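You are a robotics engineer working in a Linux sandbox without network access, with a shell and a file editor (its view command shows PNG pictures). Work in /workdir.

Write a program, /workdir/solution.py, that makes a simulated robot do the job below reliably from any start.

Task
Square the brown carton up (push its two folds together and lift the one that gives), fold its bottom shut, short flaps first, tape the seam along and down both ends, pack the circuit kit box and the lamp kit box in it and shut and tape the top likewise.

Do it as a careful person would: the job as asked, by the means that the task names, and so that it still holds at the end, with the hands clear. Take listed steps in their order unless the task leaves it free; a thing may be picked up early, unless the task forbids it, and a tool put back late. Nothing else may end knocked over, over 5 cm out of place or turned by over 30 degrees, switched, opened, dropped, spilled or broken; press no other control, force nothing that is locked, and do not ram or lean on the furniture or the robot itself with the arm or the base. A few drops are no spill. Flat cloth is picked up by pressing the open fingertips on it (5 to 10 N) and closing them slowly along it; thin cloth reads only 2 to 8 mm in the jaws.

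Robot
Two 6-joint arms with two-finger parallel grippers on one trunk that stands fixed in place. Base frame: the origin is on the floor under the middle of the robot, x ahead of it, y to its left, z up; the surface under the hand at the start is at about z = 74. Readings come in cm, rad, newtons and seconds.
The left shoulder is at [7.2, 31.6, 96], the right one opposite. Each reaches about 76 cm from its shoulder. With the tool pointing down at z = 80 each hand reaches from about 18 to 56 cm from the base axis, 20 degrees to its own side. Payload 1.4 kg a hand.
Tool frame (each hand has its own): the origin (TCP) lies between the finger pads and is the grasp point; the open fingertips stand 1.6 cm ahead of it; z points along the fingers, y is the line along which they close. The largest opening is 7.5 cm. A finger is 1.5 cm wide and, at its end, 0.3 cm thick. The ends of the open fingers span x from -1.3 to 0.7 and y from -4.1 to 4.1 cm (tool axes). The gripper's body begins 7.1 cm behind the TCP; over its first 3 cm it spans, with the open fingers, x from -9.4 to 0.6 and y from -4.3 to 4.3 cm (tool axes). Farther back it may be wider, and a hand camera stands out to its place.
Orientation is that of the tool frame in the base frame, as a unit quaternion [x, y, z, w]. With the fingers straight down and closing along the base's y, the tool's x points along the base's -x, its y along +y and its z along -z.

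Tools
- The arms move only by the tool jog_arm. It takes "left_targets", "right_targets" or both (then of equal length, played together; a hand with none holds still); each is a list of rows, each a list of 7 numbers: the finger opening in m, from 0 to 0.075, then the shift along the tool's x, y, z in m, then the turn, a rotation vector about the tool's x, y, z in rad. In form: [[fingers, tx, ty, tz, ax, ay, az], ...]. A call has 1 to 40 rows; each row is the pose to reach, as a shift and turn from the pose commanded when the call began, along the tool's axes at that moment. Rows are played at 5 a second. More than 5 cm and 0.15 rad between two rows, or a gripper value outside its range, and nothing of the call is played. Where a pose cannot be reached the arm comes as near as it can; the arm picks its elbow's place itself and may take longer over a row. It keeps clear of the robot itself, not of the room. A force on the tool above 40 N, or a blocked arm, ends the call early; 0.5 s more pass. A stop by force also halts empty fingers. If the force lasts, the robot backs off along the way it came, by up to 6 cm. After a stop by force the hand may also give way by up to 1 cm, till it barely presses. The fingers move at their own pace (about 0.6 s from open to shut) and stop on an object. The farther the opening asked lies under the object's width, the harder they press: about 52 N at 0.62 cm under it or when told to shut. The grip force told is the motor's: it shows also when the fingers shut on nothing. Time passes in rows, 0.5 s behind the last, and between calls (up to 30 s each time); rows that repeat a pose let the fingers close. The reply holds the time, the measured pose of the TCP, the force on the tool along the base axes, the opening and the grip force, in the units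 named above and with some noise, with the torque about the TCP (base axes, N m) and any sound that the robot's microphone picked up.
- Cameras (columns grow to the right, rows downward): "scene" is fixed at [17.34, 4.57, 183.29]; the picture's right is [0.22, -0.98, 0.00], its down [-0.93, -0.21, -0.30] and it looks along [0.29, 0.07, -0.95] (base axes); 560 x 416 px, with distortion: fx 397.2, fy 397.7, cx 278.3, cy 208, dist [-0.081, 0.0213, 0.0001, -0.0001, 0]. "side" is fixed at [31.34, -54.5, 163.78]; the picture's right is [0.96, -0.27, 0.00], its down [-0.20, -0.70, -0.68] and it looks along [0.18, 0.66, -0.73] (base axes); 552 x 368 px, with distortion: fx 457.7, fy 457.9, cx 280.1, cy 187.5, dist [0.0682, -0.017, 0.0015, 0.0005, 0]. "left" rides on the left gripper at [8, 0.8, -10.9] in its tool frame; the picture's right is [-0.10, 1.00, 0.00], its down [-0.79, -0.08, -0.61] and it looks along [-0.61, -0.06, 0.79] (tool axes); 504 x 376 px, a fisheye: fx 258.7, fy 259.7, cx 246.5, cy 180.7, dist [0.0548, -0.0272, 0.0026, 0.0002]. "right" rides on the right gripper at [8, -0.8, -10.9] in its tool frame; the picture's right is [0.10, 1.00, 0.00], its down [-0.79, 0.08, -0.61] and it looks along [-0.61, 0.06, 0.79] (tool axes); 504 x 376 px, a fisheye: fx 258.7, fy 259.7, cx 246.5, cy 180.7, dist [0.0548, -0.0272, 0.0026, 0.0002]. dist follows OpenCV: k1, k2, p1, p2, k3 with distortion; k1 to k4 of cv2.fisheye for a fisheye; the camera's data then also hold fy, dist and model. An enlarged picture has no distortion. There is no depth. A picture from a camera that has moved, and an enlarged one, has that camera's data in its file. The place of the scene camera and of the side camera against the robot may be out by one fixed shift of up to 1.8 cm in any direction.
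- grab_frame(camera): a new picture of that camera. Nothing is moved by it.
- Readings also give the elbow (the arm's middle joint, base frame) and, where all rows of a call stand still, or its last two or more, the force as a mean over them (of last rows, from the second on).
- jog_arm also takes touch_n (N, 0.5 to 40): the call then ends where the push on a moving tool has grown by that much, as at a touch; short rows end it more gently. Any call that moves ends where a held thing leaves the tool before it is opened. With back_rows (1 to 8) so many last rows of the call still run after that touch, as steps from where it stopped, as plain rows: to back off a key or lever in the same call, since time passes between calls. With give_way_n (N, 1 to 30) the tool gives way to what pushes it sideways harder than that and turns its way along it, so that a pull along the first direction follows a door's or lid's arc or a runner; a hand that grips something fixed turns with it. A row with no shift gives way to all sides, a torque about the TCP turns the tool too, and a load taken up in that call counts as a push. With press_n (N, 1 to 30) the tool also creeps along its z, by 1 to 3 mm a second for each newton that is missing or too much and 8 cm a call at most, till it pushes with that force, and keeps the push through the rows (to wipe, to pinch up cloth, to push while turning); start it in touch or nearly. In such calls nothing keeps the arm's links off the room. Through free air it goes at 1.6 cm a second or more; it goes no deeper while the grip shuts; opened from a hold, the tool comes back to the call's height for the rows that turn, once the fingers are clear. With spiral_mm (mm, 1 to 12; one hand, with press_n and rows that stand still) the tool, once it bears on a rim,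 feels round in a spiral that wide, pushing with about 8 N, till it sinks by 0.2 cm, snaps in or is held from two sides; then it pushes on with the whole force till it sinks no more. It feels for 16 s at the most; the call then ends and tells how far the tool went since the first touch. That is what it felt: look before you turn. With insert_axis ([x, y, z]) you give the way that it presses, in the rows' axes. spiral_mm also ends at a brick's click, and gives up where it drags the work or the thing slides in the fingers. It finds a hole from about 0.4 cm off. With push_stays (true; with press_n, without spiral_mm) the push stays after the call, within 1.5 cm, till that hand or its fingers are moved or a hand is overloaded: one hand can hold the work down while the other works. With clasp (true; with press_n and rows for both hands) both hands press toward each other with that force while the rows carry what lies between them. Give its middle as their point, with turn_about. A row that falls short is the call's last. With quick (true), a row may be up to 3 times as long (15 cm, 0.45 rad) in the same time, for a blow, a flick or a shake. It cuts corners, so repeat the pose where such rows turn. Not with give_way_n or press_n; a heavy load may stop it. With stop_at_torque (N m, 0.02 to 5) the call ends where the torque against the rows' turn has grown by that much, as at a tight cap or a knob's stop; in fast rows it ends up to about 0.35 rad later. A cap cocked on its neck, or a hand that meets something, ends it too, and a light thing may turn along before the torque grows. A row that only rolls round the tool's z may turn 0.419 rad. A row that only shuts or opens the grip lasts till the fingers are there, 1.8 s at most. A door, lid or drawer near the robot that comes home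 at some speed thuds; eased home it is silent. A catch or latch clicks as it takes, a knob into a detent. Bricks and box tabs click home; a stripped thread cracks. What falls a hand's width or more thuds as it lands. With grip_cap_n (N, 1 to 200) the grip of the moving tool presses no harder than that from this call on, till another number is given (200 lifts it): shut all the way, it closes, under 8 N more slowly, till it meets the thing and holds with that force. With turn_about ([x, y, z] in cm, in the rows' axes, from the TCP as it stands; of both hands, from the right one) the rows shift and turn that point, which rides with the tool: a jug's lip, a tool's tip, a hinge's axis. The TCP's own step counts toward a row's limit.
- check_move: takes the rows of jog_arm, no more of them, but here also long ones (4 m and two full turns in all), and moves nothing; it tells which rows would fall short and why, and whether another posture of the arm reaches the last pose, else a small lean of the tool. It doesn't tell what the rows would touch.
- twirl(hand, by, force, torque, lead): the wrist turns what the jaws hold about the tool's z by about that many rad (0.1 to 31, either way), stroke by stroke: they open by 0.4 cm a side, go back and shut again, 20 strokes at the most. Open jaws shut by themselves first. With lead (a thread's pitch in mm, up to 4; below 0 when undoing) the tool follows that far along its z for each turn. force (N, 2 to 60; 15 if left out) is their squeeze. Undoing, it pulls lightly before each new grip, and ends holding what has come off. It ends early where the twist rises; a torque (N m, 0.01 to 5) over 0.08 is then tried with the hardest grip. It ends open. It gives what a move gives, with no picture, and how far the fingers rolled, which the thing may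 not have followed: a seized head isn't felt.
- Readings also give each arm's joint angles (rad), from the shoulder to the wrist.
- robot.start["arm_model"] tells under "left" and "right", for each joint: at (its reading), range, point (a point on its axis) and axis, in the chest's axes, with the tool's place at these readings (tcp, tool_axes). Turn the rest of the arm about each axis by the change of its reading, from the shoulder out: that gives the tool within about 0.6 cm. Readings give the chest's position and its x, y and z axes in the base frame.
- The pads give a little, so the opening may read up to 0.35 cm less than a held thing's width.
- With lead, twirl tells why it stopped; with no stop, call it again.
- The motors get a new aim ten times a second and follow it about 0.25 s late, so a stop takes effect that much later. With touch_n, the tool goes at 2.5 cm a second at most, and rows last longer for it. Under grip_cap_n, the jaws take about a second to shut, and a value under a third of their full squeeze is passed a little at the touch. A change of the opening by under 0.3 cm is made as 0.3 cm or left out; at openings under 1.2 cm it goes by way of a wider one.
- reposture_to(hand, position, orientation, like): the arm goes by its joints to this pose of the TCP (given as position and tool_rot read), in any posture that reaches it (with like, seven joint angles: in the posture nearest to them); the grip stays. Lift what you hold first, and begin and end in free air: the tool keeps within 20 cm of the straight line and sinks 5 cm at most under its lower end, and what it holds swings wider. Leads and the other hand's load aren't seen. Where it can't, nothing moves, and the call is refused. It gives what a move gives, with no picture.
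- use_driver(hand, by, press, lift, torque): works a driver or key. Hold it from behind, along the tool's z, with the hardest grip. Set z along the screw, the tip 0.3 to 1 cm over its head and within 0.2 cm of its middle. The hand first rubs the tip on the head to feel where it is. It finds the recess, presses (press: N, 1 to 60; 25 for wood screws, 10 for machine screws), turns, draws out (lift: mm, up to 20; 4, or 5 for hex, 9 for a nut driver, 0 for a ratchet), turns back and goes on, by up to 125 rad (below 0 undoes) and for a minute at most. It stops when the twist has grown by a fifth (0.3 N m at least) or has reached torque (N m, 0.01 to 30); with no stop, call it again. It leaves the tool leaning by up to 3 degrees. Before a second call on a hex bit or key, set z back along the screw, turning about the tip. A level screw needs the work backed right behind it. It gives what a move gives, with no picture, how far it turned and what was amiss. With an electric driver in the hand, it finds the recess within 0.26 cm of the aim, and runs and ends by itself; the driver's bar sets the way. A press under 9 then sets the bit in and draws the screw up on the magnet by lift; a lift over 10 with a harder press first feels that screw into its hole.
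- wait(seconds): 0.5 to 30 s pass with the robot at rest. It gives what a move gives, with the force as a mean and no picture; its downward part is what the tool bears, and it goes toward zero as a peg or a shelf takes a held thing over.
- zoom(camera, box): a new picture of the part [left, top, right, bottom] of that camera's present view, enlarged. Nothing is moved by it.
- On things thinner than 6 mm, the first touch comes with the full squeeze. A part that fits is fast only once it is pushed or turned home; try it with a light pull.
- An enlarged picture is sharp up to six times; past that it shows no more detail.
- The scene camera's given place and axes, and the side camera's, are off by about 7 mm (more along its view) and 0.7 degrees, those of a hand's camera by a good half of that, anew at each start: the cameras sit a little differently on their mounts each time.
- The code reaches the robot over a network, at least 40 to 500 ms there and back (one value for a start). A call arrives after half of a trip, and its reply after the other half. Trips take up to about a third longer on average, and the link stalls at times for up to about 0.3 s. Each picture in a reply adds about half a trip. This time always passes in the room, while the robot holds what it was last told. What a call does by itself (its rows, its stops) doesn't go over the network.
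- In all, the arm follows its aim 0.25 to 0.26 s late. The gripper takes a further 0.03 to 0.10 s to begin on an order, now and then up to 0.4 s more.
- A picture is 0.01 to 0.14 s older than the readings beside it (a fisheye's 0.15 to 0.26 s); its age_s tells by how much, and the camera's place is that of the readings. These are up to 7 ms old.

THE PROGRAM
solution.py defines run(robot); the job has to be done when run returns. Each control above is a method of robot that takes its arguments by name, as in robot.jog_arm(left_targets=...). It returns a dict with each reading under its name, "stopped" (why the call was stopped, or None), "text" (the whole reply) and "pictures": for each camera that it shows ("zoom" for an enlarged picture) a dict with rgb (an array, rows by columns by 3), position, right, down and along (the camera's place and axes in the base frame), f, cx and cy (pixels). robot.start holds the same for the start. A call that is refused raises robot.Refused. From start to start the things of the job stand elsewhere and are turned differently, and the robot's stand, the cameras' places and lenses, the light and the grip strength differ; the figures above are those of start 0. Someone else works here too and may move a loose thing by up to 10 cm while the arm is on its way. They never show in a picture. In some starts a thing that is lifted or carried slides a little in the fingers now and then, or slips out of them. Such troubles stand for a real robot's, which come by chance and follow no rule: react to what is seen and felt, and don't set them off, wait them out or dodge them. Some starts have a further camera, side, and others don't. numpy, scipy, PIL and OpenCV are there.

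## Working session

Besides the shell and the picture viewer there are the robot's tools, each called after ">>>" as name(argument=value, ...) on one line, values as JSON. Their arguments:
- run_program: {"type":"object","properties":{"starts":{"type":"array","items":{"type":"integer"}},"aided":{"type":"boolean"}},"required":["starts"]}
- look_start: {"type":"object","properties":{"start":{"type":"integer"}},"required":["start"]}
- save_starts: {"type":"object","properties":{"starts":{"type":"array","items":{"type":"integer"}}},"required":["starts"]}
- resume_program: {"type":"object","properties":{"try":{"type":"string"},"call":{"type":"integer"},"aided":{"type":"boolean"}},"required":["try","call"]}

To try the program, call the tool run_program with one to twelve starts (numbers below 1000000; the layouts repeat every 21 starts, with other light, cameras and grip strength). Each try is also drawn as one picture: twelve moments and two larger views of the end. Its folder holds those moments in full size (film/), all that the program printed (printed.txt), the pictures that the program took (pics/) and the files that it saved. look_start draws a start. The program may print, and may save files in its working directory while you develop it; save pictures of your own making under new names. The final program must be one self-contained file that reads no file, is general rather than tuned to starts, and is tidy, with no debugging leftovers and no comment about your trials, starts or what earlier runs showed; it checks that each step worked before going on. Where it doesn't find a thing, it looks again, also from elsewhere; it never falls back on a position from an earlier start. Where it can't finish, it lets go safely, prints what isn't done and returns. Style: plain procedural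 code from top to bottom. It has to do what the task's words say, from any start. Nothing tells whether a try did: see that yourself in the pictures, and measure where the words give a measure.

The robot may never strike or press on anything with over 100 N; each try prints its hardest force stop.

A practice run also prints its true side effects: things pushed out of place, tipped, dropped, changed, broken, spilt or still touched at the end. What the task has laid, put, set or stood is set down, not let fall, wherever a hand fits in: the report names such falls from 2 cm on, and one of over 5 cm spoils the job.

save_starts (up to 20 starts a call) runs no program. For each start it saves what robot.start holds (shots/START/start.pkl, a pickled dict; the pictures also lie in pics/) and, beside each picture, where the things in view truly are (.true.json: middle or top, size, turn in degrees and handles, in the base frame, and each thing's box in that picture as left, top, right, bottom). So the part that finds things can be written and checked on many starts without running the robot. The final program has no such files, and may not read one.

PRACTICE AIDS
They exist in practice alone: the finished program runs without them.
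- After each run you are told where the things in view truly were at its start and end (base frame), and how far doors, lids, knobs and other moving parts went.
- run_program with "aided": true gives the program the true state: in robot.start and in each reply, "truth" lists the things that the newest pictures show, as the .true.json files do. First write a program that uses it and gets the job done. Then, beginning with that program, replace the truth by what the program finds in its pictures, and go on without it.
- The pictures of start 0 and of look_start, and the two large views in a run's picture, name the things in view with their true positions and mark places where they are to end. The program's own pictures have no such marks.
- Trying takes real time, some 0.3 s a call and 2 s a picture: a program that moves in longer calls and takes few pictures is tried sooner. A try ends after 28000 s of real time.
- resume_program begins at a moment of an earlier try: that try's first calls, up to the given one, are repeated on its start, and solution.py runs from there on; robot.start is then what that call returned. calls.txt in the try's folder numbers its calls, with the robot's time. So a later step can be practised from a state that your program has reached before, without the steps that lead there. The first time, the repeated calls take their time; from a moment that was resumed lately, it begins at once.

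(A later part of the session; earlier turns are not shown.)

```bash
cd /workdir && cat src/kits.py src/steps.py
```

```text
# ---------------------------------------------------------------- kit boxes

KITS = ("circuit kit box", "lamp kit box")


def expect(condition, trouble):
    if not condition:
        raise Stuck(trouble)


def confirm(name, hand):
    """Look at a thing from a hand that hovers over it; tell whether it is still where it was."""
    pictures = (look_at(name), look(hand))
    for loose in (1, 5):
        seen = [locate([picture], SHAPES[name], PLACE[name], loose) for picture in pictures]
        print("  confirm", name, *(None if place is None else f1(place - PLACE[name], 2) for place in seen)) #D
        seen = [place for place in seen if place is not None]
        if seen:
            if (np.abs(seen - PLACE[name]) > [2, 2, 10]).any():
                break
            PLACE[name] = seen[-1] if loose == 1 else PLACE[name]
            return True
    return False


def take(hand, name, grasp, opening, width, squeeze):
    """Close a hand on a thing that lies on the table; tell whether it is held."""
    STATE.update(busy=name, width=width) #D
    travel(**{hand: (raised(hand, placed(*PLACE[name]) @ grasp, 7), opening)})
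    if not confirm(name, hand):
        return False
    T = placed(*PLACE[name]) @ grasp
    move(**{hand: raised(hand, T, 5.5)}, step=1, hold=1, learn=[hand])
    stopped = move(**{hand: T}, step=0.8, hold=1, touch_n=22)
    if not stopped:
        settle(hand, rounds=1, within=0.3)
        move(**{hand: (T, 0)}, hold=6, grip_cap_n=squeeze)
        show("gripped", [hand]) #D
        if abs(ARM[hand]["gap"] - width) < 0.6:
            ARM[hand]["held"] = {"name": name, "grasp": grasp, "opening": opening}
            return True
        move(**{hand: (T, opening)}, hold=3)
    move(**{hand: raised(hand, T, 7)}, step=1.5, fresh=True, grip_cap_n=200)
    return False


def let_go(hand, opening, rise=7):
    T = ARM[hand]["aim"]
    ARM[hand].update(load=(0.0, np.zeros(3)), held=None)
    move(**{hand: T})
    move(**{hand: (T, opening)}, hold=3)
    move(**{hand: raised(hand, T, rise)}, step=1.5, fresh=True, grip_cap_n=200)
    STATE.update(busy=None, width=0) #D


def put_back(hand, place=None):
    """Set down what a hand holds at a place, or else where it was taken from."""
    held = ARM[hand]["held"]
    place = PLACE[held["name"]] if place is None else place
    P = placed(*place) @ held["grasp"]
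    move(**{hand: swing(hand, ARM[hand]["aim"], raised(hand, P, 14)) + [frame(2.5 * UP) @ P]}, hold=1, fresh=True)
    settle(hand, rounds=2)
    move(**{hand: frame(-0.2 * UP) @ P}, step=0.5, hold=1)
    let_go(hand, held["opening"], 12)
    PLACE[held["name"]] = place


def after_drop(hand):
    """Take a hand that has lost its load up and away, without closing it on anything."""
    print("DROPPED", S["n"], f1(ARM[hand]["pose"][:3, 3])) #D
    move(**{hand: (raised(hand, ARM[hand]["aim"], 8), 6)}, step=1.5, fresh=True, grip_cap_n=200)
    STATE.update(busy=None, width=0) #D
    park(hand)


def kit_grasp(flip, pitch, along):
    return frame([0, 0, 0], rot("z", flip)) @ frame([along, 0, 3.9 + max(0, 38 - pitch) / 8], tool(0, pitch))


def askew(grasp, skew):
    """A grasp turned about the upright; the closing jaws turn the box into line with them."""
    return frame(grasp[:3, 3], rot("z", skew) @ grasp[:3, :3])


def take_kit(hand, name, grasp):
    """Grip a kit box, gently enough not to crush it; tell whether it is held."""
    if take(hand, name, grasp, 7.3, 4.7, 30):
        ARM[hand]["load"] = (2.0, inv(grasp)[:3, 3])
    return bool(ARM[hand].get("held"))


def kit_rim(T):
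    return rim(T @ frame(3 * UP), 8, 2.4)


def in_work_area(place):
    """How deep a kit box at a place lies in the part of the table where the standing carton is moved about."""
    return max(0, -distance(kit_rim(placed(*place)), [(placed(42, -4, 0), np.array([19, 25, 50]))]))


def kit_way(name, place, hand, grasp):
    """A kit box's straight way to a place, and the least height at which it and the hand pass over everything."""
    way = [placed(*(PLACE[name] + s * (place - PLACE[name]))) for s in np.linspace(0, 1, 9)]
    others = obstacles(name)
    for height in (2.5, 8.5, 20):
        over = [frame(height * UP) @ T for T in way]
        if min(distance(rim(T, 8, 2.4), others) for T in over) > 1.2 and min(clear(hand, T @ grasp, 5, others) for T in over[1:-1]) > 1:
            break
    return way, height


def relay(name, hand, unfit):
    """The best grasp, skew and new place by which one hand can set a kit box down elsewhere, and how good they are."""
    A, others = placed(*PLACE[name]), obstacles(name)
    grasps = [((90 - pitch) / 15 + abs(along) / 2 + abs(skew) / 8, (kit_grasp(flip, pitch, along), skew))
              for flip in (0, 180) for pitch in (85, 70, 55, 45, 35, 28)
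              for along, skew in ((0, 0), (-3, 0), (-5.5, 0), (-7, 0), (-6.5, -20), (-6.5, 20))]
    (grasp, skew), easy = choose(grasps, lambda g, least: ease(hand, [frame(z * UP) @ A @ askew(*g) for z in (0, 3)], 7.5, others, least))
    if easy < 0:
        return -np.inf, hand, grasp, skew, None

    def score(place, least):
        B, least = placed(*place), max(least, -150)
        fits = min(5 * room(kit_rim(B)), 4 * distance(kit_rim(B), others) - 4)
        if fits > max(least, 0):
            fits = min(fits, ease(hand, [B @ grasp], 7.5, others, max(least, 0)))
        if fits <= max(least, 0):
            return -np.inf
        fits -= unfit(place)
        return fits - (kit_way(name, place, hand, grasp)[1] / 5) ** 2 if fits > least else fits

    turned = place_of(A @ frame([0, 0, 0], grasp[:3, :3] @ TOOL0.T))[2]
    options = []
    for x, y in itertools.product(range(30, 72, 3), range(-60, 62, 3)):
        outward = np.degrees(np.arctan2(y - BASE[hand][1], x - BASE[hand][0]))
        for turn in ((outward + off - turned + 180) % 360 - 180 for off in (0, -25, 25, -50, 50)):
            options.append((np.hypot(*(A[:2, 3] - [x, y])) / 8 + abs(turn) / 90, np.array([x, y, PLACE[name][2] + turn])))
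    place, fits = choose(options, score)
    return fits + min(easy, 6), hand, grasp, skew, place


def shift_kit(name, unfit):
    """Carry a kit box low over the table, to the place that unfit(place) finds least fault with."""
    find(name)
    fits, hand, grasp, skew, place = max((relay(name, hand, unfit) for hand in HANDS), key=lambda plan: plan[0])
    expect(place is not None, f"the {name} cannot be moved")
    print("shift", name, hand, f1(PLACE[name]), "->", f1(place), "margin", round(fits), "h", kit_way(name, place, hand, grasp)[1], "p", round(np.degrees(np.arcsin(-grasp[2, 2]))), "skew", skew) #D
    if take_kit(hand, name, askew(grasp, skew)):
        ARM[hand]["held"]["grasp"] = grasp
        PLACE[name] = place_of(placed(*PLACE[name]) @ askew(grasp, skew) @ inv(grasp))
        way, height = kit_way(name, place, hand, grasp)
        try:
            move(**{hand: [raised(hand, T @ grasp, height) for T in way] + [raised(hand, way[-1] @ grasp, 1.2)]}, step=2, hold=1, fresh=True)
            show("carried", [hand]) #D
            move(**{hand: raised(hand, way[-1] @ grasp, -0.1)}, step=0.5, hold=1, learn=[hand])
            let_go(hand, 7.3)
            PLACE[name] = place
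        except Dropped:
            after_drop(hand)
    park(hand)
    find(name)


# ---------------------------------------------------------------- the job

def unmoved():
    """Look whether the carton and the things round it are still where they were."""
    before, aims = PLACE["carton"], [arm["aim"] for arm in ARM.values()]
    strayed = take_stock()
    find("carton")
    parked = any(arm["aim"] is not aim for arm, aim in zip(ARM.values(), aims))
    return not strayed and not parked and (np.abs(PLACE["carton"] - before) < [1, 1, 4]).all()


def square_up():
    flat, angle, heights = SHAPES["carton"], 0, itertools.cycle((0.9, 0.7, 1.1))
    for _ in range(12):
        if angle:
            C = placed(*PLACE["carton"], 7.65) @ inv(LYING)
            take_hold(C, angle)
        else:
            park(*HANDS)
            SHAPES["carton"] = flat
            take_stock()
            find("carton")
            place = squaring_place()
            make_room(place)
            if not unmoved() or np.abs(place - PLACE["carton"]).max() > 1 and not drag(place):
                continue
            C = find("carton")
            travel(left=backstop(C, -20, 3)[:2], right=cage(C, 20, 4, 10)[:2])
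            if not unmoved():
                continue
            C = placed(*PLACE["carton"])
            if not open_up(C, next(heights)):
                continue
        lean_over(C, angle, 4)
        PLACE["carton"], SHAPES["carton"] = place_of(C @ LYING), tube(90)
        park(*HANDS)
        angle = wall_angle()
        if angle > 85:
            return
        if not angle:
            PLACE["carton"] = place_of(C)
    raise Stuck("the carton did not open")


def fold_shut(farthest):
    take_stock()
    see_flaps(0, (0, 0))
    fold_short(farthest)
    pinch_corner(deck())
    expect(0.12 < ARM["right"]["gap"] < 0.8 or DRY, "the short flaps did not fold")
    take_stock(())
    swing_round(taping_place()[0] - [0, 0.5, 2])
    see_flaps(70, (27, 0))
    for _ in range(3):
        if fold_first():
            fold_second()
            if min(see_flaps(70, (46, 46))) > 25:
                return
        else:
            press_far_flap(farthest)
            see_flaps(70, (27, 0))
    raise Stuck("the long flaps did not fold")


def tape_shut():
    on_far_wall = False
    for _ in range(4):
        take_stock()
        line_up()
        hold_shut()
        see_flaps(90, (90, 90))
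        try:
            take_gun()
            on_far_wall |= tape()
            put_back("right", STATE["home"])
        except Dropped:
            STATE["dropped"] = True
            after_drop("right")
            move(left=raised("left", ARM["left"]["aim"], 8), step=1.5, fresh=True)
        if well_taped() and on_far_wall:
            return
    raise Stuck("the tape does not run all along the seam and down both ends")


def fill():
    take_stock()
    turn_over()
    see_flaps(0, (0, 0))
    park("left")
    take_stock()
    slide(packing_place())
    pack()
    slide(folding_place()[0])


def stand_clear():
    """Set down whatever is held, let go of the carton and take the hands away."""
    for hand, arm in ARM.items():
        with contextlib.suppress(Stuck, STATE["robot"].Refused):
            if arm.get("held"):
                move(**{hand: raised(hand, arm["aim"], 10)}, step=1, fresh=True)
                put_back(hand)
            elif arm["grip"] < 2:
                move(**{hand: (arm["aim"], 2)}, hold=2)
            park(hand)


def run(robot):
    steps = [("find the things", calibrate), ("square the carton up", square_up), ("stand it bottom up", stand_up),
             ("fold the bottom shut", lambda: fold_shut(135)), ("tape the bottom", tape_shut), ("pack the kit boxes", fill),
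             ("fold the top shut", lambda: fold_shut(118)), ("tape the top", tape_shut)]
    begin(robot)
    steps = steps[S.get("step", 0):] #D
    try:
        while steps:
            S["step"] = 8 - len(steps); print(f"==== [{S['n']}] {steps[0][0]}") #D
            steps[0][1]()
            steps.pop(0)
    except (Stuck, robot.Refused) as trouble:
        print(f"Stopped: {trouble}. Not done: {', '.join(name for name, _ in steps)}.")
        builtins.print(f"Stopped: {trouble}. Not done: {', '.join(name for name, _ in steps)}.") #D
        stand_clear()
```

```bash
cd /workdir && cat src/sight.py
```

```text
# ---------------------------------------------------------------- seeing

MOUNT = {camera: np.eye(4) for camera in ("left", "right", "scene")}
TINT = {}
GREEN = np.array([-0.21, -0.145])
COLOUR = {"card": (0.22, -0.33), "yellow": (0.1, -0.9), "purple": (0.4, 0.33), "red": (0.8, -0.1), "orange": (0.35, -0.85)}
WIDE = np.array([[400.0, 0, 560], [0, 400, 340], [0, 0, 1]])
GRID = np.mgrid[15:105:0.5, -75:75:0.5].transpose(1, 2, 0)
PARK = (24, 48, 99, 0, 85, 0)
VIEWS = [(30, 28, 103, -35, 20, -100), (45, 12, 95, -100, 20, -100), (45, 18, 90, -95, 58, 0), (55, 30, 90, 20, 40, -70),
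         (27, 17, 90, 15, 60, 25), (48, 15, 95, -5, 20, 100), (45, 12, 90, -40, 20, 100), (25, 20, 90, -10, 80, 90)]
LOOKOUTS = [(33, 42, 103, 10, 72, 0), (36, 28, 103, -20, 72, 0), (33, 18, 103, -45, 72, 0)]


def block(low, high):
    """The six faces of a cuboid."""
    cube = [np.roll([s, a, b], k) for k in range(3) for s in (-1, 1) for a, b in ((-1, -1), (-1, 1), (1, 1), (1, -1))]
    return (np.add(low, high) + np.reshape(cube, (6, 4, 3)) * np.subtract(high, low)) / 2


def drum(x, y, radius, low, high):
    """The faces of an upright cylinder."""
    half = radius * np.tan(np.pi / 16)
    return np.vstack([at(frame([x, y, 0], rot("z", a)), block([-radius, -half, low], [radius, half, high])) for a in np.arange(0, 180, 22.5)])


KIT = block([-7.95, -2.35, 0], [7.95, 2.35, 6.45])
SHAPES = {
    "carton": {"card": np.vstack([block([-18.4, -12.7, 0], [3.5, 12.7, 0.35]), block([3.5, -12.45, 0.3], [18.4, 12.45, 0.7]),
                                       block([-18.4, -12.45, 0.35], [-3.5, 12.45, 0.8]), block([-3.5, -12.7, 0.9], [18.4, 12.7, 1.25])])},
    "circuit kit box": {"purple": KIT},
    "lamp kit box": {"yellow": KIT},
    "tape gun": {"orange": drum(-10.7, 6.2, 5.3, 0.6, 5.4), "red": block([-29.5, 2.6, 1.4], [-16.8, 4.6, 4.5])},
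}
PLACE = {}


def placed(x, y, yaw, z=0.0):
    return frame([x, y, TABLE + z], rot("z", yaw))


def place_of(T):
    return np.array([T[0, 3], T[1, 3], np.degrees(np.arctan2(T[1, 0], T[0, 0]))])


def moved(shape, place):
    return [(colour, at(placed(*place), faces)) for colour, faces in shape.items()]


def mirrored(hand, x, y, z, heading, down, roll):
    """A pose that is written for the left hand, for either hand."""
    side = 1 if hand == "left" else -1
    return frame([x, side * y, z], tool(side * heading, down, side * roll))


def lens(shot):
    return np.array([[shot["f"], 0, shot["cx"]], [0, shot.get("fy", shot["f"]), shot["cy"]], [0, 0, 1]])


def given_pose(shot):
    return frame(shot["position"], Rotation.from_matrix(np.column_stack([shot["right"], shot["down"], shot["along"]])).as_matrix())


def eye(picture):
    """Where the camera of a picture truly stood."""
    camera = picture["camera"]
    carrier = true_pose(camera, picture["q"]) if camera in HANDS else np.eye(4)
    return carrier @ picture["seat"] @ MOUNT[camera]


def project(picture, points):
    p = at(inv(picture["eye"]), points) @ picture["lens"].T
    return np.clip(p[..., :2] / np.maximum(p[..., 2:], 1e-3), -1e4, 1e4)


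def look(camera="scene", centre=None, reach=25.0):
    """A new picture without distortion: of a hand's camera, of the whole scene, or of the scene round a point."""
    if camera in HANDS:
        shot = call("grab_frame", camera=camera)["pictures"][camera]
        rgb = cv2.fisheye.undistortImage(shot["rgb"], lens(shot), np.array(shot["dist"], float), Knew=WIDE, new_size=(1120, 700))
        picture = {"rgb": rgb, "lens": WIDE, "seat": inv(ARM[camera]["read"]) @ given_pose(shot), "q": ARM[camera]["q"]}
    else:
        whole = STATE["scene"]
        box = size = np.array([0, 0, *whole["size"]])
        if centre is not None:
            middle = project({"eye": given_pose(whole), "lens": lens(whole)}, centre)
            half = whole["f"] * reach / np.linalg.norm(np.subtract(centre, whole["position"]))
            middle = np.clip(middle, half / 2, size[2:] - half / 2)
            box = np.clip(np.r_[middle - half, middle + half], 0, np.tile(size[2:], 2))
        shot = call("zoom", camera=camera, box=[int(b) for b in box])["pictures"]["zoom"]
        picture = {"rgb": shot["rgb"], "lens": lens(shot), "seat": given_pose(shot)}
    logs = np.log(cv2.GaussianBlur(picture["rgb"].astype(np.float32), (0, 0), 1.0) + 4)
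    picture.update(camera=camera, chroma=logs[..., ::2] - logs[..., 1:2])
    picture["eye"] = eye(picture)
    return picture


def learn_tints(pictures):
    """Each camera's colour cast, from how it shows the green table."""
    for camera in {p["camera"] for p in pictures}:
        colours = np.vstack([p["chroma"][::4, ::4][p["rgb"][::4, ::4, 1] > 45] for p in pictures if p["camera"] == camera])
        TINT[camera] = np.median(colours[colours[:, 0] < np.percentile(colours[:, 0], 8) + 0.06], axis=0) - GREEN


def likeness(picture, colour):
    """+1 where a picture shows a colour, -1 where it shows the table, 0 elsewhere."""
    if colour not in picture:
        axis = np.array(COLOUR[colour]) - GREEN
        x = picture["chroma"] - TINT[picture["camera"]] - GREEN
        along, beside = x @ (axis / (axis @ axis)), x @ unit([axis[1], -axis[0]])
        near = (np.abs(beside) < 0.11 + 0.12 * np.clip(along, 0, 2) * np.linalg.norm(axis)) & (along < 2) & (picture["rgb"].max(2) > 12)
        picture[colour] = (np.clip(2 * along - 1, -1, 1) * near).astype(np.float32)
    return picture[colour]


def sample(picture, colour, points):
    """The likeness to a colour that a picture shows at a two-dimensional array of points."""
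    return cv2.remap(likeness(picture, colour), project(picture, points).astype(np.float32), None, cv2.INTER_LINEAR)


def top_view(picture, colour, height):
    return sample(picture, colour, np.dstack([GRID, np.full(GRID.shape[:2], TABLE + height)]))


def search(pictures, shape, yaws):
    """The place on the table where the footprint of a shape suits the pictures best."""
    views = {colour: sum(top_view(p, colour, 0.7 * faces[..., 2].max()) for p in pictures) for colour, faces in shape.items()}
    best = (-np.inf,)
    for yaw in yaws:
        score = 0
        for colour, faces in moved(shape, (0, 0, yaw)):
            inside = np.zeros((129, 129), np.float32)
            for quad in faces:
                cv2.fillConvexPoly(inside, np.rint(2 * quad[:, 1::-1] + 64).astype(np.int32), 1)
            ring = cv2.dilate(inside, np.ones((9, 9))) - inside
            score = score + cv2.filter2D(views[colour], -1, inside / inside.sum() - 0.5 * ring / ring.sum(), borderType=cv2.BORDER_CONSTANT)
        best = max(best, (score.max(), *GRID.reshape(-1, 2)[score.argmax()], yaw))
    return np.array(best[1:])


def dots(faces):
    """Points along the sides of faces."""
    s = np.linspace(0.05, 0.95, 10)[:, None, None, None]
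    return (faces * (1 - s) + np.roll(faces, -1, axis=1) * s).reshape(-1, 3)


def outline(picture, colour, faces, reach):
    """The dots of some faces that are seen on their outline, the outward normals there, how far out the outline is seen
    (in pixels) and how many dots nothing else hides."""
    corners, points = project(picture, faces), project(picture, dots(faces))
    size = np.array(picture["rgb"].shape[1::-1])
    ahead = (at(inv(picture["eye"]), faces)[..., 2] > 3).all(1)
    mask = np.zeros(size[::-1], np.float32)
    for quad in corners[ahead]:
        cv2.fillConvexPoly(mask, (16 * quad).astype(np.int32), 1, shift=4)
    side = np.roll(corners, -1, axis=1) - corners
    normal = side[..., ::-1] * [1, -1] / (np.linalg.norm(side, axis=2, keepdims=True) + 1e-9)
    normal *= np.sign((normal * (corners - corners.mean(1, keepdims=True))).sum(2, keepdims=True)) * ahead[:, None, None]
    normal = np.tile(normal.reshape(-1, 2), (10, 1))

    def profile(image, index, steps):
        xy = (points[index, None] + normal[index, None] * steps[:, None]).astype(np.float32)
        return cv2.remap(image, xy, None, cv2.INTER_LINEAR) if len(index) else xy[..., 0]

    index = np.flatnonzero(((points > 2) & (points < size - 3)).all(1) & normal.any(1))
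    index = index[profile(mask, index, np.array([1.5, 5.0])).max(1) < 0.3]
    index = index[np.unique((points[index] // 7) @ [1, 1000], return_index=True)[1]]
    sums = np.pad(profile(likeness(picture, colour), index, np.arange(-reach - 5, reach + 5) + 0.5).cumsum(1), ((0, 0), (1, 0)))
    inner, outer = sums[:, 5:-5] - sums[:, :-10], sums[:, 10:] - sums[:, 5:-5]
    best = (inner - outer - 0.02 * np.abs(np.arange(-reach, reach + 1))).argmax(1)
    plain = (np.abs(sums[:, reach + 4] - sums[:, reach]) > 2.2) & (np.abs(sums[:, reach + 10] - sums[:, reach + 6]) > 2.2)
    inner, outer = inner[np.arange(len(best)), best], outer[np.arange(len(best)), best]
    seen = (inner > 1.8) & (outer < -1.8)
    return index[seen], normal[index[seen]], (best - reach + (inner + outer) / 2)[seen], np.sum(seen | plain)


def fit(pictures, model, guess, spread, reaches=(40, 25, 15, 8, 5)):
    """Fit the numbers of a model, which gives colours and faces, to the outlines in some pictures.

    Gives the numbers, their uncertainties and the share of the outlines that is seen where the model has it.
    """
    values, spread = np.array(guess, float), np.array(spread, float)

    def across(values, found):
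        points = [dots(faces) for _, faces in model(values)]
        return np.concatenate([(project(p, P[f[0]]) * f[1]).sum(1) for (p, P), f in zip(itertools.product(pictures, points), found)])

    for reach in reaches:
        found = [outline(p, *part, reach) for p, part in itertools.product(pictures, model(values))]
        off, now = np.concatenate([f[2] for f in found]), across(values, found)
        J = 100 * np.array([across(values + d, found) - now for d in np.diag(spread / 100)]).T
        change = np.zeros(len(values))
        for _ in range(5):
            weighted = J.T * 0.15 / ((reach / 5) ** 2 + (off - J @ change) ** 2)
            doubt = np.linalg.inv(weighted @ J + np.eye(len(values)))
            change = doubt @ (weighted @ off - (values - guess) / spread)
        values += change * spread
    model(values)
    return values, np.sqrt(np.diag(doubt)) * spread, np.sum(np.abs(off - J @ change) < 2.5) / max(1, sum(f[3] for f in found))


def locate(pictures, shape, guess, loose=1.0):
    """The place of a shape near a guess, or None if the pictures do not bear it out."""
    place, doubt, share = fit(pictures, lambda v: moved(shape, v), guess, [5, 5, 15])
    if os.environ.get("V") or share < .65: print("  locate", list(shape), f1(doubt, 2), round(share, 2)) #D
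    return place if share > 0.5 and (doubt / loose < [0.25, 0.25, 1.3]).all() else None


def survey(picture):
    """Map how far each place on the table is from its edge, or from anything on it but the things of the job."""
    free = (top_view(picture, "card", 0) < -0.3).astype(np.uint8)
    taken, lens_at = np.zeros_like(free), picture["eye"][:3, 3]
    for name, place in PLACE.items():
        points = np.vstack([faces for _, faces in moved(SHAPES[name], place)]).reshape(-1, 3) - lens_at
        shadow = lens_at + points * (TABLE - lens_at[2]) / points[:, 2:]
        cv2.fillConvexPoly(taken, cv2.convexHull(np.rint(2 * (shadow[:, :2] - GRID[0, 0])[:, ::-1]).astype(np.int32)), 1)
    _, labels, sizes, _ = cv2.connectedComponentsWithStats(cv2.erode(free, np.ones((5, 5))))
    wide = ((labels > 0) & (sizes[labels, cv2.CC_STAT_AREA] > 400)).astype(np.uint8)
    table = cv2.fillConvexPoly(np.zeros_like(free), cv2.convexHull(cv2.findNonZero(wide)), 1)
    free = cv2.medianBlur(free | cv2.dilate(taken, np.ones((5, 5))) & cv2.dilate(table, np.ones((5, 5))), 5)
    STATE["room"] = (cv2.distanceTransform(free, cv2.DIST_L2, 5) - cv2.distanceTransform(1 - free, cv2.DIST_L2, 5)) / 2


def rim(T, x, y):
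    """Points all over a level rectangle with these half sizes."""
    return at(T, np.mgrid[-x:x:9j, -y:y:5j, 0:1].reshape(3, -1).T)


def room(points):
    """How far the outermost of some points is inside the free part of the table."""
    index = np.clip(np.rint(2 * (points[:, :2] - GRID[0, 0])).astype(int), 0, np.array(GRID.shape[:2]) - 1)
    return STATE["room"][index[:, 0], index[:, 1]].min()


def set_errors(errors, pictures):
    """Put errors into the model: per arm those of its joints, stand and camera, then the scene camera's and the table's height."""
    for hand, e in zip(HANDS, errors[:36].reshape(2, 3, 6)):
        ARM[hand].update(zero=e[0].copy(), stand=frame(BASE[hand] + errors[42] * UP) @ twist(e[1]) @ frame(-BASE[hand]))
        MOUNT[hand] = twist(e[2])
    MOUNT["scene"] = twist(errors[36:42])
    for picture in pictures:
        picture["eye"] = eye(picture)


def adjust(pictures, names):
    """Fit the errors of the arms and cameras, and the places of some things, to the pictures."""
    def model(values):
        set_errors(values[:43], pictures)
        return [part for name, place in zip(names, values[43:].reshape(-1, 3)) for part in moved(SHAPES[name], place)]

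    arm = [0.045] * 6 + [0.5, 0.5, 0.3, 0.007, 0.007, 0.002] + [0.3] * 3 + [0.008] * 3
    spread = arm * 2 + [1.3] * 3 + [0.014] * 3 + [0.7] + [4, 4, 8] * len(names)
    values, _, share = fit(pictures, model, np.r_[np.zeros(43), np.ravel([PLACE[name] for name in names])], spread, (80, 50, 30, 20, 12, 8, 5, 4))
    PLACE.update(zip(names, values[43:].reshape(-1, 3)))
    return share


# ---------------------------------------------------------------- getting about

def bounds(name, place=None):
    """The pose and half sizes of the box round a thing."""
    points = np.vstack(list(SHAPES[name].values())).reshape(-1, 3)
    low, high = points.min(0), points.max(0)
    return placed(*(PLACE[name] if place is None else place)) @ frame((low + high) / 2), (high - low) / 2


def look_at(name, place=None):
    box, half = bounds(name, place)
    return look("scene", box[:3, 3], np.linalg.norm(half) + 7)


def boxes_of(name):
    if name != "tape gun":
        return [bounds(name)]
    parts = (([-10.7, 6.2], [4.9, 4.9]), ([-22, 3.6], [7.5, 1.2]), ([-4, 1.5], [5.5, 3]))
    return [(placed(*PLACE[name]) @ frame([*middle, 2.9]), np.array([*half, 2.9])) for middle, half in parts]


def obstacles(*but):
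    return [box for name in PLACE if name not in but for box in boxes_of(name)]


def distance(points, boxes):
    """How far the nearest of some points is from the nearest of some boxes."""
    return min([np.inf] + [gap_to(np.c_[points, np.zeros(len(points))], *box).min() for box in boxes])


def raised(hand, T, by):
    """A pose lifted by that much, or as near to it as the arm gets."""
    if not by:
        return T
    inward = unit((BASE[hand] - T[:3, 3]) * [1, 1, 0])
    for back in np.arange(0, 15, 0.5):
        q = reading_for(hand, frame(by * UP + back * inward) @ T)[0]
        if q[2] > LOW[2] + 0.1:
            break
    return true_pose(hand, np.clip(q, LOW + 0.1, HIGH - 0.1))


def travel(left=None, right=None, but=()):
    """Bring hands to (pose, opening) through free air, over whatever stands in the way."""
    ways = {}
    for hand, goal in zip(HANDS, (left, right)):
        if goal is not None:
            (B, opening), A, routes = goal, ARM[hand]["aim"], []
            for up, down in sorted(itertools.product((0, 4, 9, 15), repeat=2), key=sum):
                route = [raised(hand, A, up)] + swing(hand, raised(hand, A, up), raised(hand, B, down), 8)
                routes.append((min(clear(hand, T, max(opening, ARM[hand]["grip"]), obstacles(*but)) for T in route), route))
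                if routes[-1][0] > 2.5:
                    break
            route = max(routes, key=lambda r: r[0])[1]
            ways[hand] = [route[0]] + [(T, opening) for T in route[1:] + [B]]
    move(**ways, step=4.2, turn=0.125, hold=1, fresh=True)


def park(*hands):
    travel(**{hand: (mirrored(hand, *PARK), 0) for hand in hands})
    for hand in hands:
        if ARM[hand].get("lost") or np.linalg.norm(miss(hand)) > 2.5:
            resync(hand)


def find(name, hands=HANDS):
    """Look for a thing: where it was, then all over the table, then with the given hands out of the way and through their cameras."""
    shape, yaws = SHAPES[name], np.arange(-180, 180 if name == "tape gun" else 0, 6)
    last = PLACE.get(name)
    for stage in range(4 if hands else 2):
        if stage == 0 and last is not None:
            place = locate([look_at(name)], shape, last)
        else:
            pictures = []
            if stage == 3:
                for view in LOOKOUTS:
                    travel(**{hand: (mirrored(hand, *view), 0) for hand in hands})
                    pictures += [look(hand) for hand in hands]
            if stage >= 2:
                park(*hands)
            guess = search(pictures + [look()], shape, yaws)
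            place = locate(pictures + [look_at(name, guess)], shape, guess)
        if place is not None:
            if name != "tape gun":
                place[2] += 180 * np.round(((-90 if last is None else last[2]) - place[2]) / 180)
            PLACE[name] = place
            return placed(*place)
    raise Stuck(f"the {name} is not to be seen")


def take_stock(hands=HANDS):
    """Find again each loose thing whose colour shows beside its place; tell whether one has been moved."""
    if DRY: return False #D
    picture, before = look(), dict(PLACE)
    for name in sorted(PLACE.keys() - {"carton"}):
        colour, faces = next(iter(SHAPES[name].items()))
        points = np.dstack([GRID, np.full(GRID.shape[:2], TABLE + faces[..., 2].max())])
        shown = cv2.erode((sample(picture, colour, points) > 0.3).astype(np.uint8), np.ones((2, 2)))
        own = at(inv(placed(*PLACE[name])), points[shown > 0])
        beside = np.maximum(faces.min((0, 1)) - own, own - faces.max((0, 1)))[:, :2].max(1)
        if np.sum((beside > 3) & (beside < 13)) > 20:
            print(f"[{S['n']}] strayed", name, np.sum((beside > 3) & (beside < 13))) #D
            with contextlib.suppress(Stuck):
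                find(name, hands)
    return any((np.abs(PLACE[name] - place) > [1.5, 1.5, 8]).any() for name, place in before.items())


def calibrate():
    """Find the things, and the errors of the arms and cameras, by looking at the things from many sides."""
    names = ["carton", "circuit kit box", "lamp kit box"]
    park(*HANDS)
    for _ in range(3):
        pictures = [look()]
        learn_tints(pictures)
        for name in names:
            pictures.append(look("scene", find(name)[:3, 3], 26 if name == "carton" else 16))
        for views in zip(VIEWS, VIEWS[::-1]):
            move(**{hand: swing(hand, ARM[hand]["aim"], mirrored(hand, *view), 6) for hand, view in zip(HANDS, views)}, step=4.5, turn=0.14, hold=2)
            pictures += [look(hand) for hand in HANDS]
        park(*HANDS)
        before = [PLACE[name] for name in names]
        if max(np.abs(at(find(name), [8, 0, 0]) - at(placed(*place), [8, 0, 0])).max() for name, place in zip(names, before)) > 0.6:
            continue
        learn_tints(pictures)
        share = adjust(pictures, names)
        for hand, arm in ARM.items():
            arm.update(pose=true_pose(hand, arm["q"]), aim=true_pose(hand, joints(hand, arm["sent"])[0]))
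        if share > 0.5:
            gun = locate(pictures, SHAPES["tape gun"], search(pictures, SHAPES["tape gun"], range(-180, 180, 6)))
            PLACE["tape gun"] = gun if gun is not None else place_of(find("tape gun"))
            survey(pictures[0])
            return
    raise Stuck("the cameras do not agree on where the things are")


def begin(robot):
    whole = robot.start["pictures"]["scene"]
    STATE.update(robot=robot, packed=[], scene={**whole, "rgb": None, "size": whole["rgb"].shape[1::-1]})
    note(robot.start)
    for hand in HANDS:
        adopt(hand, ARM[hand]["read"])
        ARM[hand]["grip"] = ARM[hand]["gap"]
```

```bash
cd /workdir && cat src/pack.py && cat src/dev.py && cat mk.sh lg.sh ev.sh all.sh
```

```text
# ---------------------------------------------------------------- moving the standing carton

def clasp(W, s, height, roll, out=0.0, force=0.0):
    """Both hands' fingertips on the long walls: at a small roll they hold the carton fast, at a large one it can swing."""
    return {hand: (W @ tip([s, k * (7.7 + out), height], tool(-125 * k, 30, roll * k)), 0, force * (0.07 * UP - k * W[:3, 1])) for hand, k in SIGN.items()}


def together(*stations):
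    return {hand: [station[hand] for station in stations] for hand in HANDS}


def close_in(*spot):
    travel(**{hand: way[:2] for hand, way in clasp(*spot, 4).items()})
    move(**clasp(*spot, 1), hold=1, learn=HANDS)
    settle(*HANDS, rounds=1, within=0.3)
    move(**together(clasp(*spot), clasp(*spot, 0, 12)), step=0.6, hold=2)


def back_out(*spot):
    move(**together(clasp(*spot), clasp(*spot, 3)), step=0.6)
    move(**{hand: raised(hand, way[0], 6) for hand, way in clasp(*spot, 7).items()}, fresh=True)


def turn_over():
    """Lift the carton between two fingertips under its middle, so that it swings over, and lay it on its bottom."""
    W = placed(*PLACE["carton"])
    close_in(W, -2.2, 9.6, 62)
    for s, height in ((-1.5, 12), (-1.5, 15), (-3, 18.5), (-11, 18.5), (-7, 15.5), (-3.5, 13), (-1, 10.5), (0, 8.8)):
        move(**clasp(W, s, height, 62, 0, 12), step=0.6, hold=1)
        if S.get("truth") and not DRY: b = S["truth"]["brown carton back wall"]; print(S["n"], "turn", f1(at(inv(W), cframe()[0])), f1(b["axis"], 2), *(f1(at(inv(W) @ ARM[h]["pose"], [-.3, 0, 1.6])) for h in HANDS)) #D
    move(**clasp(W, 0, 8.4, 62, 0, 12), step=0.6)
    back_out(W, 0, 8.4, 62)
    set_carton(10.7, 0, 0, 0)


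def line_up():
    """Slide the carton back to a good place for taping, if it has drifted from there."""
    now = gun_pitch()[1]
    if now > 2.5:
        return
    place, best = taping_place()
    A, B, spot = placed(*PLACE["carton"]), placed(*place), (0, STATE["top"] - 4, 35)
    reach = min(ease(hand, [clasp(W, *spot, 4)[hand][0] for W in (A, B)], 0, obstacles("carton")) for hand in HANDS)
    print("line up", f1(PLACE["carton"]), "margin", round(now), round(reach)) #D
    if best > now + 2 and reach > 0:
        close_in(A, *spot)
        for s in np.linspace(0, 1, 3 + int(np.dot(apart(A, B), [1, 15]) / 4))[1:]:
            move(**clasp(blend(A, B, s), *spot, 0, 12), step=0.6, hold=1)
        settle(*HANDS, rounds=2)
        back_out(B, *spot)
        PLACE["carton"] = place
        park(*HANDS)
        see_flaps(90, (90, 90), (46, 46))


def on_flap(W, side, pitch, h=3.5):
    """The right hand astride an upright long flap."""
    return W @ tip([4, 7.55 * side, h], tool(180, pitch))


def slide(place):
    """Pinch an upright long flap and slide the carton to a place."""
    A, B = deck(), deck(place)
    if sum(apart(A, B)) < 0.1:
        return
    grips = [(abs(pitch - 60) / 15, (side, pitch)) for side in (-1, 1) for pitch in (45, 60, 75)]
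    grip, easy = choose(grips, lambda g, least: ease("right", [on_flap(W, *g, h) for W in (A, B) for h in (3.5, 9)], 4, [], least))
    print("slide", grip, "margin", round(easy)) #D
    travel(right=(on_flap(A, *grip, 10), 4.5))
    move(right=on_flap(A, *grip), step=1.5, hold=1, learn=["right"])
    move(right=(on_flap(A, *grip), 0), hold=3)
    move(right=[on_flap(blend(A, B, s), *grip, 3.8) for s in np.linspace(0, 1, 7)[1:]], step=2, turn=0.08, hold=1)
    settle("right", rounds=2)
    move(right=[on_flap(B, *grip), (on_flap(B, *grip), 3)], hold=2)
    move(right=on_flap(B, *grip, 10), step=1.5)
    PLACE["carton"] = np.array(place, float)
    park("right")


# ---------------------------------------------------------------- packing

PITCHES = (88, 78, 68)


def in_carton(C, hand, pitch, across, height, tilt=0.0):
    """A hand that reaches into the open carton with its whole length inside the flaps."""
    k = SIGN[hand]
    return C @ frame([-k * (0.45 + 0.16 * (90 - pitch)), across, height + 4.3], rot("x", tilt) @ tool(90 + 90 * k, pitch))


def way_in(C, hand, pitch, side):
    """From over the flaps down to the floor of the carton, on one side of it."""
    lower = ((0.5, 12, 10), (0.5, 7, 3), (1.5, 3, 5), (3.6, 0.6, 10)) if side > 0 else ((-1, 12, 5), (-2.6, 8, -4), (-2.8, 4, -7), (-2.8, 0.5, -7))
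    return [in_carton(C, hand, pitch, *way) for way in ((2, 19.7, 24), *lower)]


def packing_ease(C, hand, pitch, least=-np.inf):
    return ease(hand, [way_in(C, hand, pitch, side)[i] for i, side in ((0, 1), (1, -1), (2, -1))], 5, [], least)


def packing_grasp(name, place, hands, least=-np.inf):
    """The best hand, pitch and grasp for taking a box from a place into the carton, and its ease."""
    A, others = placed(*place), obstacles(name)

    def grasp(pitch, flip):
        return kit_grasp(flip, pitch, 0.16 * (90 - pitch) - 0.5)

    def score(option, worst):
        hand, pitch, flip = option
        return min(hands[hand, pitch], ease(hand, [frame(z * UP) @ A @ grasp(pitch, flip) for z in (0, 5)], 7.5, others, max(worst, least)))

    (hand, pitch, flip), easy = choose([((90 - pitch) / 20, (hand, pitch, flip)) for hand, pitch in hands for flip in (0, 180)], score)
    return hand, pitch, grasp(pitch, flip), easy


def seen_inside(name, hand, pitch):
    """Look into the carton from afar and from a hand over it; gives the points at the height of a packed box's top,
    in the carton's frame, where that box's colour is seen."""
    C, (colour,) = placed(*PLACE["carton"]), SHAPES[name]
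    grid = np.mgrid[-11:11:0.5, -7.5:7.5:0.5, 6.9:7].transpose(1, 2, 3, 0)[:, :, 0]
    pictures = [look_at("carton")]
    travel(**{hand: (way_in(C, hand, pitch, 1)[0], 0)})
    pictures.append(look(hand))
    park(hand)
    if DRY: return np.zeros((300, 2)) #D
    for p in pictures: found = grid[sample(p, colour, at(C, grid)) > 0.3][:, :2]; print("  inside", name, len(found), f1(np.percentile(found, [3, 97], axis=0).T.ravel()) if len(found) else "") #D
    return grid[np.max([sample(picture, colour, at(C, grid)) for picture in pictures], axis=0) > 0.3][:, :2]


def carry_over(hand, goal):
    """Lift a box and bring it over the flaps, coming in from the side at their height."""
    start, held = ARM[hand]["aim"], ARM[hand]["held"]
    high, others = raised(hand, start, 20), obstacles(held["name"])
    side = np.sign(joints(hand, start)[0][0] - joints(hand, goal)[0][0])

    def route(deg):
        beside = aside(hand, goal, side * deg)
        return [raised(hand, start, 8), high] + swing(hand, high, beside, 8) + swing(hand, beside, goal, 5)

    def score(deg, _):
        return 8 * min(1.5, *(min(distance(at(T @ inv(held["grasp"]), dots(KIT)), others), clear(hand, T, 5, others)) for T in route(deg)[1:-3]))

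    deg, easy = choose([(deg / 30, deg) for deg in (10, 20, 30, 40, 50)], score)
    print("carry", deg, "margin", round(easy)) #D
    move(**{hand: route(deg)}, step=2.5, turn=0.09, hold=1, fresh=True)


def put_in(hand, pitch, side):
    """Set the box that a hand holds down in the carton; if it meets something there, put it back on the table."""
    carry_over(hand, frame(UP) @ way_in(placed(*PLACE["carton"]), hand, pitch, side)[0])
    track()
    way = way_in(placed(*PLACE["carton"]), hand, pitch, side)
    for i, T in enumerate(way):
        stopped = move(**{hand: T}, step=1, turn=0.05, hold=1, learn=[hand])
        show("in" if i else "over", [hand]); snap() #D
        if stopped or miss(hand)[2] > 1.3:
            move(**{hand: way[:i][::-1] + [frame(UP) @ way[0]]}, step=1, turn=0.05, fresh=True)
            move(**{hand: swing(hand, ARM[hand]["aim"], aside(hand, ARM[hand]["aim"], -35 * SIGN[hand]))})
            put_back(hand)
            break
    else:
        move(**{hand: frame(-0.5 * UP) @ way[-1]}, step=0.5, hold=1, learn=[hand])
        ARM[hand].update(load=(0.0, np.zeros(3)), held=None)
        STATE.update(busy=None, width=0) #D
        move(**{hand: (ARM[hand]["aim"], 6.2)}, hold=3)
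        show("let go", [hand]); snap() #D
        move(**{hand: [way[-1] @ frame([0, 0, -5]), (way[1], 3), (way[0], 0)]}, step=1.5, fresh=True, grip_cap_n=200)
    park(hand)


def pack():
    side = 1
    for _ in range(12):
        left = [name for name in KITS if name not in STATE["packed"]]
        if not left:
            return
        see_flaps(0, (0, 0))
        C = placed(*PLACE["carton"])
        hands = {(hand, pitch): packing_ease(C, hand, pitch) for hand in HANDS for pitch in PITCHES}
        hands = {key: easy for key, easy in hands.items() if easy > min(3, max(hands.values()) - 1)}
        for name in left:
            find(name)
        name = max(left, key=lambda name: packing_grasp(name, PLACE[name], hands)[3])
        hand, pitch, grasp, easy = packing_grasp(name, PLACE[name], hands)
        print("pack", name, hand, pitch, "margin", round(easy), [(h[0], p, round(e)) for (h, p), e in hands.items()]) #D
        if easy < min(2, max(hands.values()) - 1):
            shift_kit(name, lambda spot: max(0, min(8, max(hands.values())) - packing_grasp(name, spot, hands)[3]))
        elif take_kit(hand, name, grasp):
            try:
                put_in(hand, pitch, side)
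            except Dropped:
                after_drop(hand)
            see_flaps(0, (0, 0))
            inside = seen_inside(name, hand, pitch)
            if len(inside) > 100:
                side = -1 if np.median(inside[:, 1]) >= 0 else 1
                STATE["packed"].append(name)
                del PLACE[name]
    raise Stuck("the kit boxes could not be packed")


def standing_room(place, others):
    """How well the standing carton fits on the table at a place, and past the other things on its way there."""
    feet = [rim(blend(placed(*PLACE["carton"], 2), placed(*place, 2), s), 11.2, 7.7) for s in (0.35, 0.7, 1)]
    return min(2 * room(feet[-1]) + 10, 4 * distance(feet[-1], others), 4 * distance(np.vstack(feet), others) + 6)


def folding_place(also=lambda place, least: 12):
    """Where the standing carton is best placed for its short flaps and for what else is to be done there, and how good that is."""
    others, now = obstacles("carton"), PLACE["carton"]

    def score(place, least):
        W, worst = deck(place), standing_room(place, others)
        for hand in HANDS:
            if worst > least:
                worst = min(worst, ease(hand, [on_short(W, hand, a)[0] for a in (-25, 90, 120)], 0, others, least))
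        if worst > least:
            worst = min(worst, ease("right", [in_corner(W, 9, 9, 30, 7.5, 1.3)[0], in_corner(W, 6, 0, 48, 0, 0.3)[0]], 5, others, least))
        return min(worst, also(place, least)) if worst > least else worst

    options = [(4 + np.hypot(x - now[0], y - now[1]) / 10 + abs(yaw + 95) / 15, (x, y, yaw))
               for x in range(38, 53) for y in range(-22, 13, 2) for yaw in range(-125, -64, 10)]
    place, worst = choose([(0, tuple(now))] + options, score)
    print("fold at", f1(place), "margin", round(worst, 1)) #D
    return np.array(place, float), worst


def packing_place():
    """A place where the left hand can pack; failing that, one for the right hand that leaves room to hand boxes over."""
    place, worst = folding_place(lambda place, least: packing_ease(placed(*place), "left", 78, least))
    if worst > 3:
        return place
    others = obstacles("carton")
    options = [(abs(y + 34) / 2 + abs(x - 44) / 4 + abs(yaw + 180) / 20, (x, y, yaw))
               for x in range(38, 53, 2) for y in range(-40, -10, 2) for yaw in range(-200, -149, 10)]
    return np.array(choose(options, lambda place, least: min(standing_room(place, others), packing_ease(placed(*place), "right", 78, least)))[0], float)


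import time, pickle, builtins, os
np.set_printoptions(precision=2, suppress=True, linewidth=150)
LOG = open("log.txt", "a"); DRY = bool(os.environ.get("DRY"))
def print(*a): builtins.print(*a, file=LOG, flush=True)
PICS = False; S = STATE; KEPT = ("ARM", "MOUNT", "TINT", "PLACE", "SHAPES")
def f1(v, n=1): return ",".join(f"{x:.{n}f}" for x in v)
def seen(r):
    if "truth" in r:
        S.setdefault("truth", {}).update({t["name"]: t for t in r["truth"]})
        if r.get("pictures"): S["seen"] = {t["name"] for t in r["truth"]}
_begin, _call, _play, _find, _calibrate, _look = begin, call, play, find, calibrate, look
def begin(robot):
    if RESUME:
        import base64
        st = pickle.loads(base64.b64decode(RESUME))
        for k in KEPT: globals()[k].update(st.pop(k))
        for k in list(PLACE):
            if k not in st["placed"]: del PLACE[k]
        S.update(st, robot=robot)
        if not DRY: note(robot.start)
    else: S.update(n=0); _begin(robot)
    seen(robot.start); watch(robot.start)
def watch(r):
    if DRY: return
    for t in r.get("truth", []):
        n = t["name"].replace("red ", "")
        if n not in ("tape gun", "circuit kit box", "lamp kit box", "brown carton"): continue
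        c = np.array(t["centre"]); h = next((h for h in HANDS if (ARM[h].get("held") or {}).get("name") == n), None)
        if h: c = at(inv(ARM[h]["pose"]), mine(c))
        old = S.setdefault("watch", {}).get(n); key = h or "-"
        if old and old[0] == key:
            d = np.linalg.norm(c - old[1])
            if d < (1.3 if h else 1.0): continue
            if n == "brown carton" and abs(c[2] - old[1][2]) > 3 and S.get("step") not in (1, 2, 5): print(f"[{S['n']}] ** carton tipped")
            if h or n != "brown carton" or min(np.linalg.norm(ARM[k]["pose"][:3, 3] - c) for k in HANDS) > 28 and d > 2:
                if n not in S.get("packed", []) or h: print(f"[{S['n']}] ** {n} {'slid in hand' if h else 'moved'} {f1(c - old[1])} tilt {t.get('tilt')}")
        S["watch"][n] = (key, c)
def record():
    with open("states.pkl", "ab") as f: pickle.dump({**{k: v for k, v in S.items() if k != "robot"}, **{k: globals()[k] for k in KEPT}, "placed": list(PLACE)}, f)
def call(name, **kw):
    record(); S["n"] += 1
    r = _call(name, **kw); seen(r); watch(r)
    for h in HANDS:
        if h + "_ft_torque" in r: ARM[h]["torque"] = np.array(r[h + "_ft_torque"])
    if r.get("heard") and "rip" not in str(r["heard"]): print(f"[{S['n']}] heard", r["heard"])
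    if r.get("stopped") and "as was asked" not in r["stopped"]: print(f"[{S['n']}] STOP", r["stopped"][:150])
    return r
def play(path, options):
    for h, rows in path.items():
        m = min(margin(h, r["aim"]) for r in rows); c = min(clear(h, r["aim"], r["grip"], [b for n in PLACE if n not in ("carton", S.get("busy")) for b in boxes_of(n)]) for r in rows)
        if m < 1 or c < 0.3: print(f"!! [{S['n']}] {h} margin {m:.1f} clear {c:.1f}", np.degrees(reading_for(h, min((r["aim"] for r in rows), key=lambda T: margin(h, T)))[0]).round())
    n = len(next(iter(path.values())))
    g = min(hand_gap(a["sent"], b["sent"], a["grip"], b["grip"]) for a, b in zip(*(path.get(h, [ARM[h]] * n) for h in HANDS)))
    if g < 3.1: print(f"!! [{S['n']}] hands {g:.1f}")
    return _play(path, options)
def find(name, hands=HANDS):
    if DRY: return placed(*PLACE[name])
    n = S["n"]; old = PLACE.get(name); T = _find(name, hands)
    if S["n"] - n > 1 and old is not None: print(f"[{S['n']}] find {name} took {S['n'] - n} calls", f1(old), "->", f1(PLACE[name]))
    return T
_locate = locate
def locate(p, s, g, *a): return np.array(g, float) if DRY else _locate(p, s, g, *a)
def look(*a, **k): return None if DRY else _look(*a, **k)
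def calibrate():
    if DRY:
        L = pickle.load(open("/workdir/layouts.pkl", "rb"))[int(os.environ["DRY"]) % 21]; PLACE.update(L["places"]); S["room"] = L["room"]; park(*HANDS); return
    _calibrate(); print(f"[{S['n']}] calibrated", *(f1(np.degrees(ARM[h]["zero"])) for h in HANDS), *map(f1, PLACE.values()))
    if "brown carton back wall" in S.get("truth", {}):
        b = S["truth"]["brown carton back wall"]; y = np.degrees(np.arctan2(b["axis"][1], b["axis"][0])) + 90
        S["G"] = placed(*PLACE["carton"]) @ frame([7.5, 0, 0], rot("z", .55)) @ inv(placed(*b["centre"][:2], y))
def mine(p): return at(S.get("G", np.eye(4)), p)
def show(tag="", hands=HANDS):
    out = f"[{S['n']}] {tag} "
    for h in hands:
        h = {"l": "left", "r": "right"}.get(h, h); a = ARM[h]
        out += f"{h[0].upper()} {f1(a['pose'][:3,3])} e{f1(miss(h))}/{np.degrees(apart(a['pose'],a['aim'])[1]):.0f} F{f1(a['force'],0)} g{a['gap']:.1f} "
    print(out)
def parts(tag=""):
    T = S.get("truth", {})
    if "brown carton" not in T: return
    g = lambda n: f"{T['brown carton ' + n]['now']:.0f}" if 'brown carton ' + n in S.get("seen", T) else "-"
    c = T["brown carton"]
    print(f"[{S['n']}] {tag}", f"c {f1(cframe()[0])} y{c['yaw']:.0f} t{c['tilt']}", "wall", g("right wall"), g("left wall"),
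          *(e[0] + "(lrfb) " + " ".join(g(f"{s} {e} flap") for s in ("left", "right", "front", "back")) for e in ("bottom", "top")))
def cframe():
    a, b = S["truth"]["brown carton"], S["truth"]["brown carton back wall"]
    return mine((np.array(a["centre"]) + b["centre"]) / 2), a["yaw"]
def snap(tag="", P=None, rad=24):
    if DRY: return
    if PICS: look("scene", bounds("carton")[0][:3, 3] if P is None else P, rad)
    parts(tag)
def gun_true(W):
    g = S["truth"]["red tape gun"]; c, h = (at(inv(W), mine(p)) for p in (g["centre"], g["handles"][0]))
    d = h - c; l = np.degrees(np.arctan2(d[0], d[2])) - 9.8; G = gun_at(np.eye(4), 0, 0, l)
    r = c - at(G, [-14.15, 5.2, 0]); r[1] = c[1] - d[1] * 14.15 / 9.3
    m = inv(deck()) @ ARM["right"]["pose"] @ inv(STATE["grasp"])
    return f"roller true {f1(r)} l{l:.0f} read {f1(m[:3,3])} l{np.degrees(np.arctan2(-m[0,0],-m[2,0])):.0f}"
def glook(tag, cam=None, s=-11, rad=10):
    if DRY: return
    W = deck()
    if PICS: look("scene", at(W, [0, 0, 3]), 26)
    if "red tape gun" not in S.get("truth", {}): print(f"[{S['n']}] {tag} {f1(roller(W))}", S["heard"][S.get("told", 0):]); S["told"] = len(S["heard"]); return
    if cam and PICS: look2(cam, at(W, [s, 0, -2]), rad)
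    c, y = cframe(); V = placed(*c[:2], y, S["top"]); V = V if V[:3, 0] @ W[:3, 0] > 0 else V @ frame([0, 0, 0], rot("z", 180))
    print(f"[{S['n']}] {tag} {gun_true(V)} F{f1(ARM['right']['force'] @ W[:3, :3], 0)} dc{f1(at(inv(W), c)[:2])} z{c[2]:.1f} y{y:.0f}", S["heard"][S.get("told", 0):]); S["told"] = len(S["heard"])
def look2(cam, P, rad):
    if DRY: return
    w = SIDE0 or S["robot"].start.get("pictures", {}).get("side")
    if not w: return
    m = project({"eye": given_pose(w), "lens": lens(w)}, P); h = w["f"] * rad / np.linalg.norm(np.subtract(P, w["position"]))
    try: call("zoom", camera="side", box=[int(v) for v in np.clip(np.r_[m - h, m + h], 0, [552, 368] * 2)])
    except S["robot"].Refused: pass
#!/bin/bash
python3 - "$@" <<'P'
import sys,pickle,base64,os,numpy as np
a=sys.argv[1:]; res=None
if len(a)>1:
    with open(a[1]+'/states.pkl','rb') as f:
        while True:
            try: st=pickle.load(f)
            except EOFError: break
            if st['n']==int(a[2]): res=base64.b64encode(pickle.dumps(st)).decode()
    assert res
src=''.join(open('src/'+f).read() for f in open('src/ORDER').read().split())+open(a[0]).read()
st=a[1].split('start')[-1] if len(a)>1 else None
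side=pickle.load(open(f'shots/{st}/start.pkl','rb'))['pictures'].get('side') if st and os.path.exists(f'shots/{st}') else None
src+=f'\nSIDE0={side and {k:np.array(v).tolist() for k,v in side.items() if k!="rgb"}!r}'
src+=f'\nRESUME={res!r}\n_run=run\ndef run(robot):\n    try: _run(robot)\n    finally: record()\n'
compile(src,'solution.py','exec'); open('solution.py','w').write(src)
P
st=${2##*start}; [ -z "$NODRY" ] && timeout 300 python3 dry.py ${st:-${ST:-2}} 2>&1 | tail -${DN:-25}
true
#!/bin/bash
# compact log: lg.sh run [from-regex] [to-regex]
f=runs/$1/log.txt
grep -vE "^\[[0-9]+\] +c |^\[[0-9]+\] (up|high|over|land|press|top|edge|corner|down|tilt|ready|held|B[0-9]+|start|A down|in|short) |  track|^[0-9]+ (near|touch|squeeze|lift|45|62|78|88|left|112|135|turn) " $f | cut -c1-${W:-150}
#!/bin/bash
# events of a batch: ev.sh 093
for d in $(ls -d runs/$1_start* | sort -t t -k3 -n); do echo "== ${d##*/} $(grep -c . $d/log.txt)"; grep -E "\*\*|!!|STOP|Stopped|heard|find .* took|SHORT|resync|DROP|far flap|line up" $d/log.txt | grep -v "heard snap" | cut -c1-${W:-130} | head -${N:-8}; done
#!/bin/bash
export OMP_NUM_THREADS=1
one() { python3 dry.py $1 2>&1 | python3 -c "
import sys,re
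o=[]
for l in sys.stdin:
    l=l.strip(); l=re.sub(r'\.\d+(?=[, ]|$)','',l) if not l.startswith('!!') else l
    l=re.sub(r'\[\(.*','',l).replace(' margin ',' m').replace(' kit box','').replace('square at','sq').replace('tape at','T').replace('fold at','F').replace('gun pitch','g').replace('dry ok, calls to','ok')
    o.append(l[:70])
print('== $1',' | '.join(o)[:${W:-900}])"; }
export -f one
printf '%s\n' ${@:-$(seq 0 20)} | xargs -P2 -I{} bash -c 'one {}'
```

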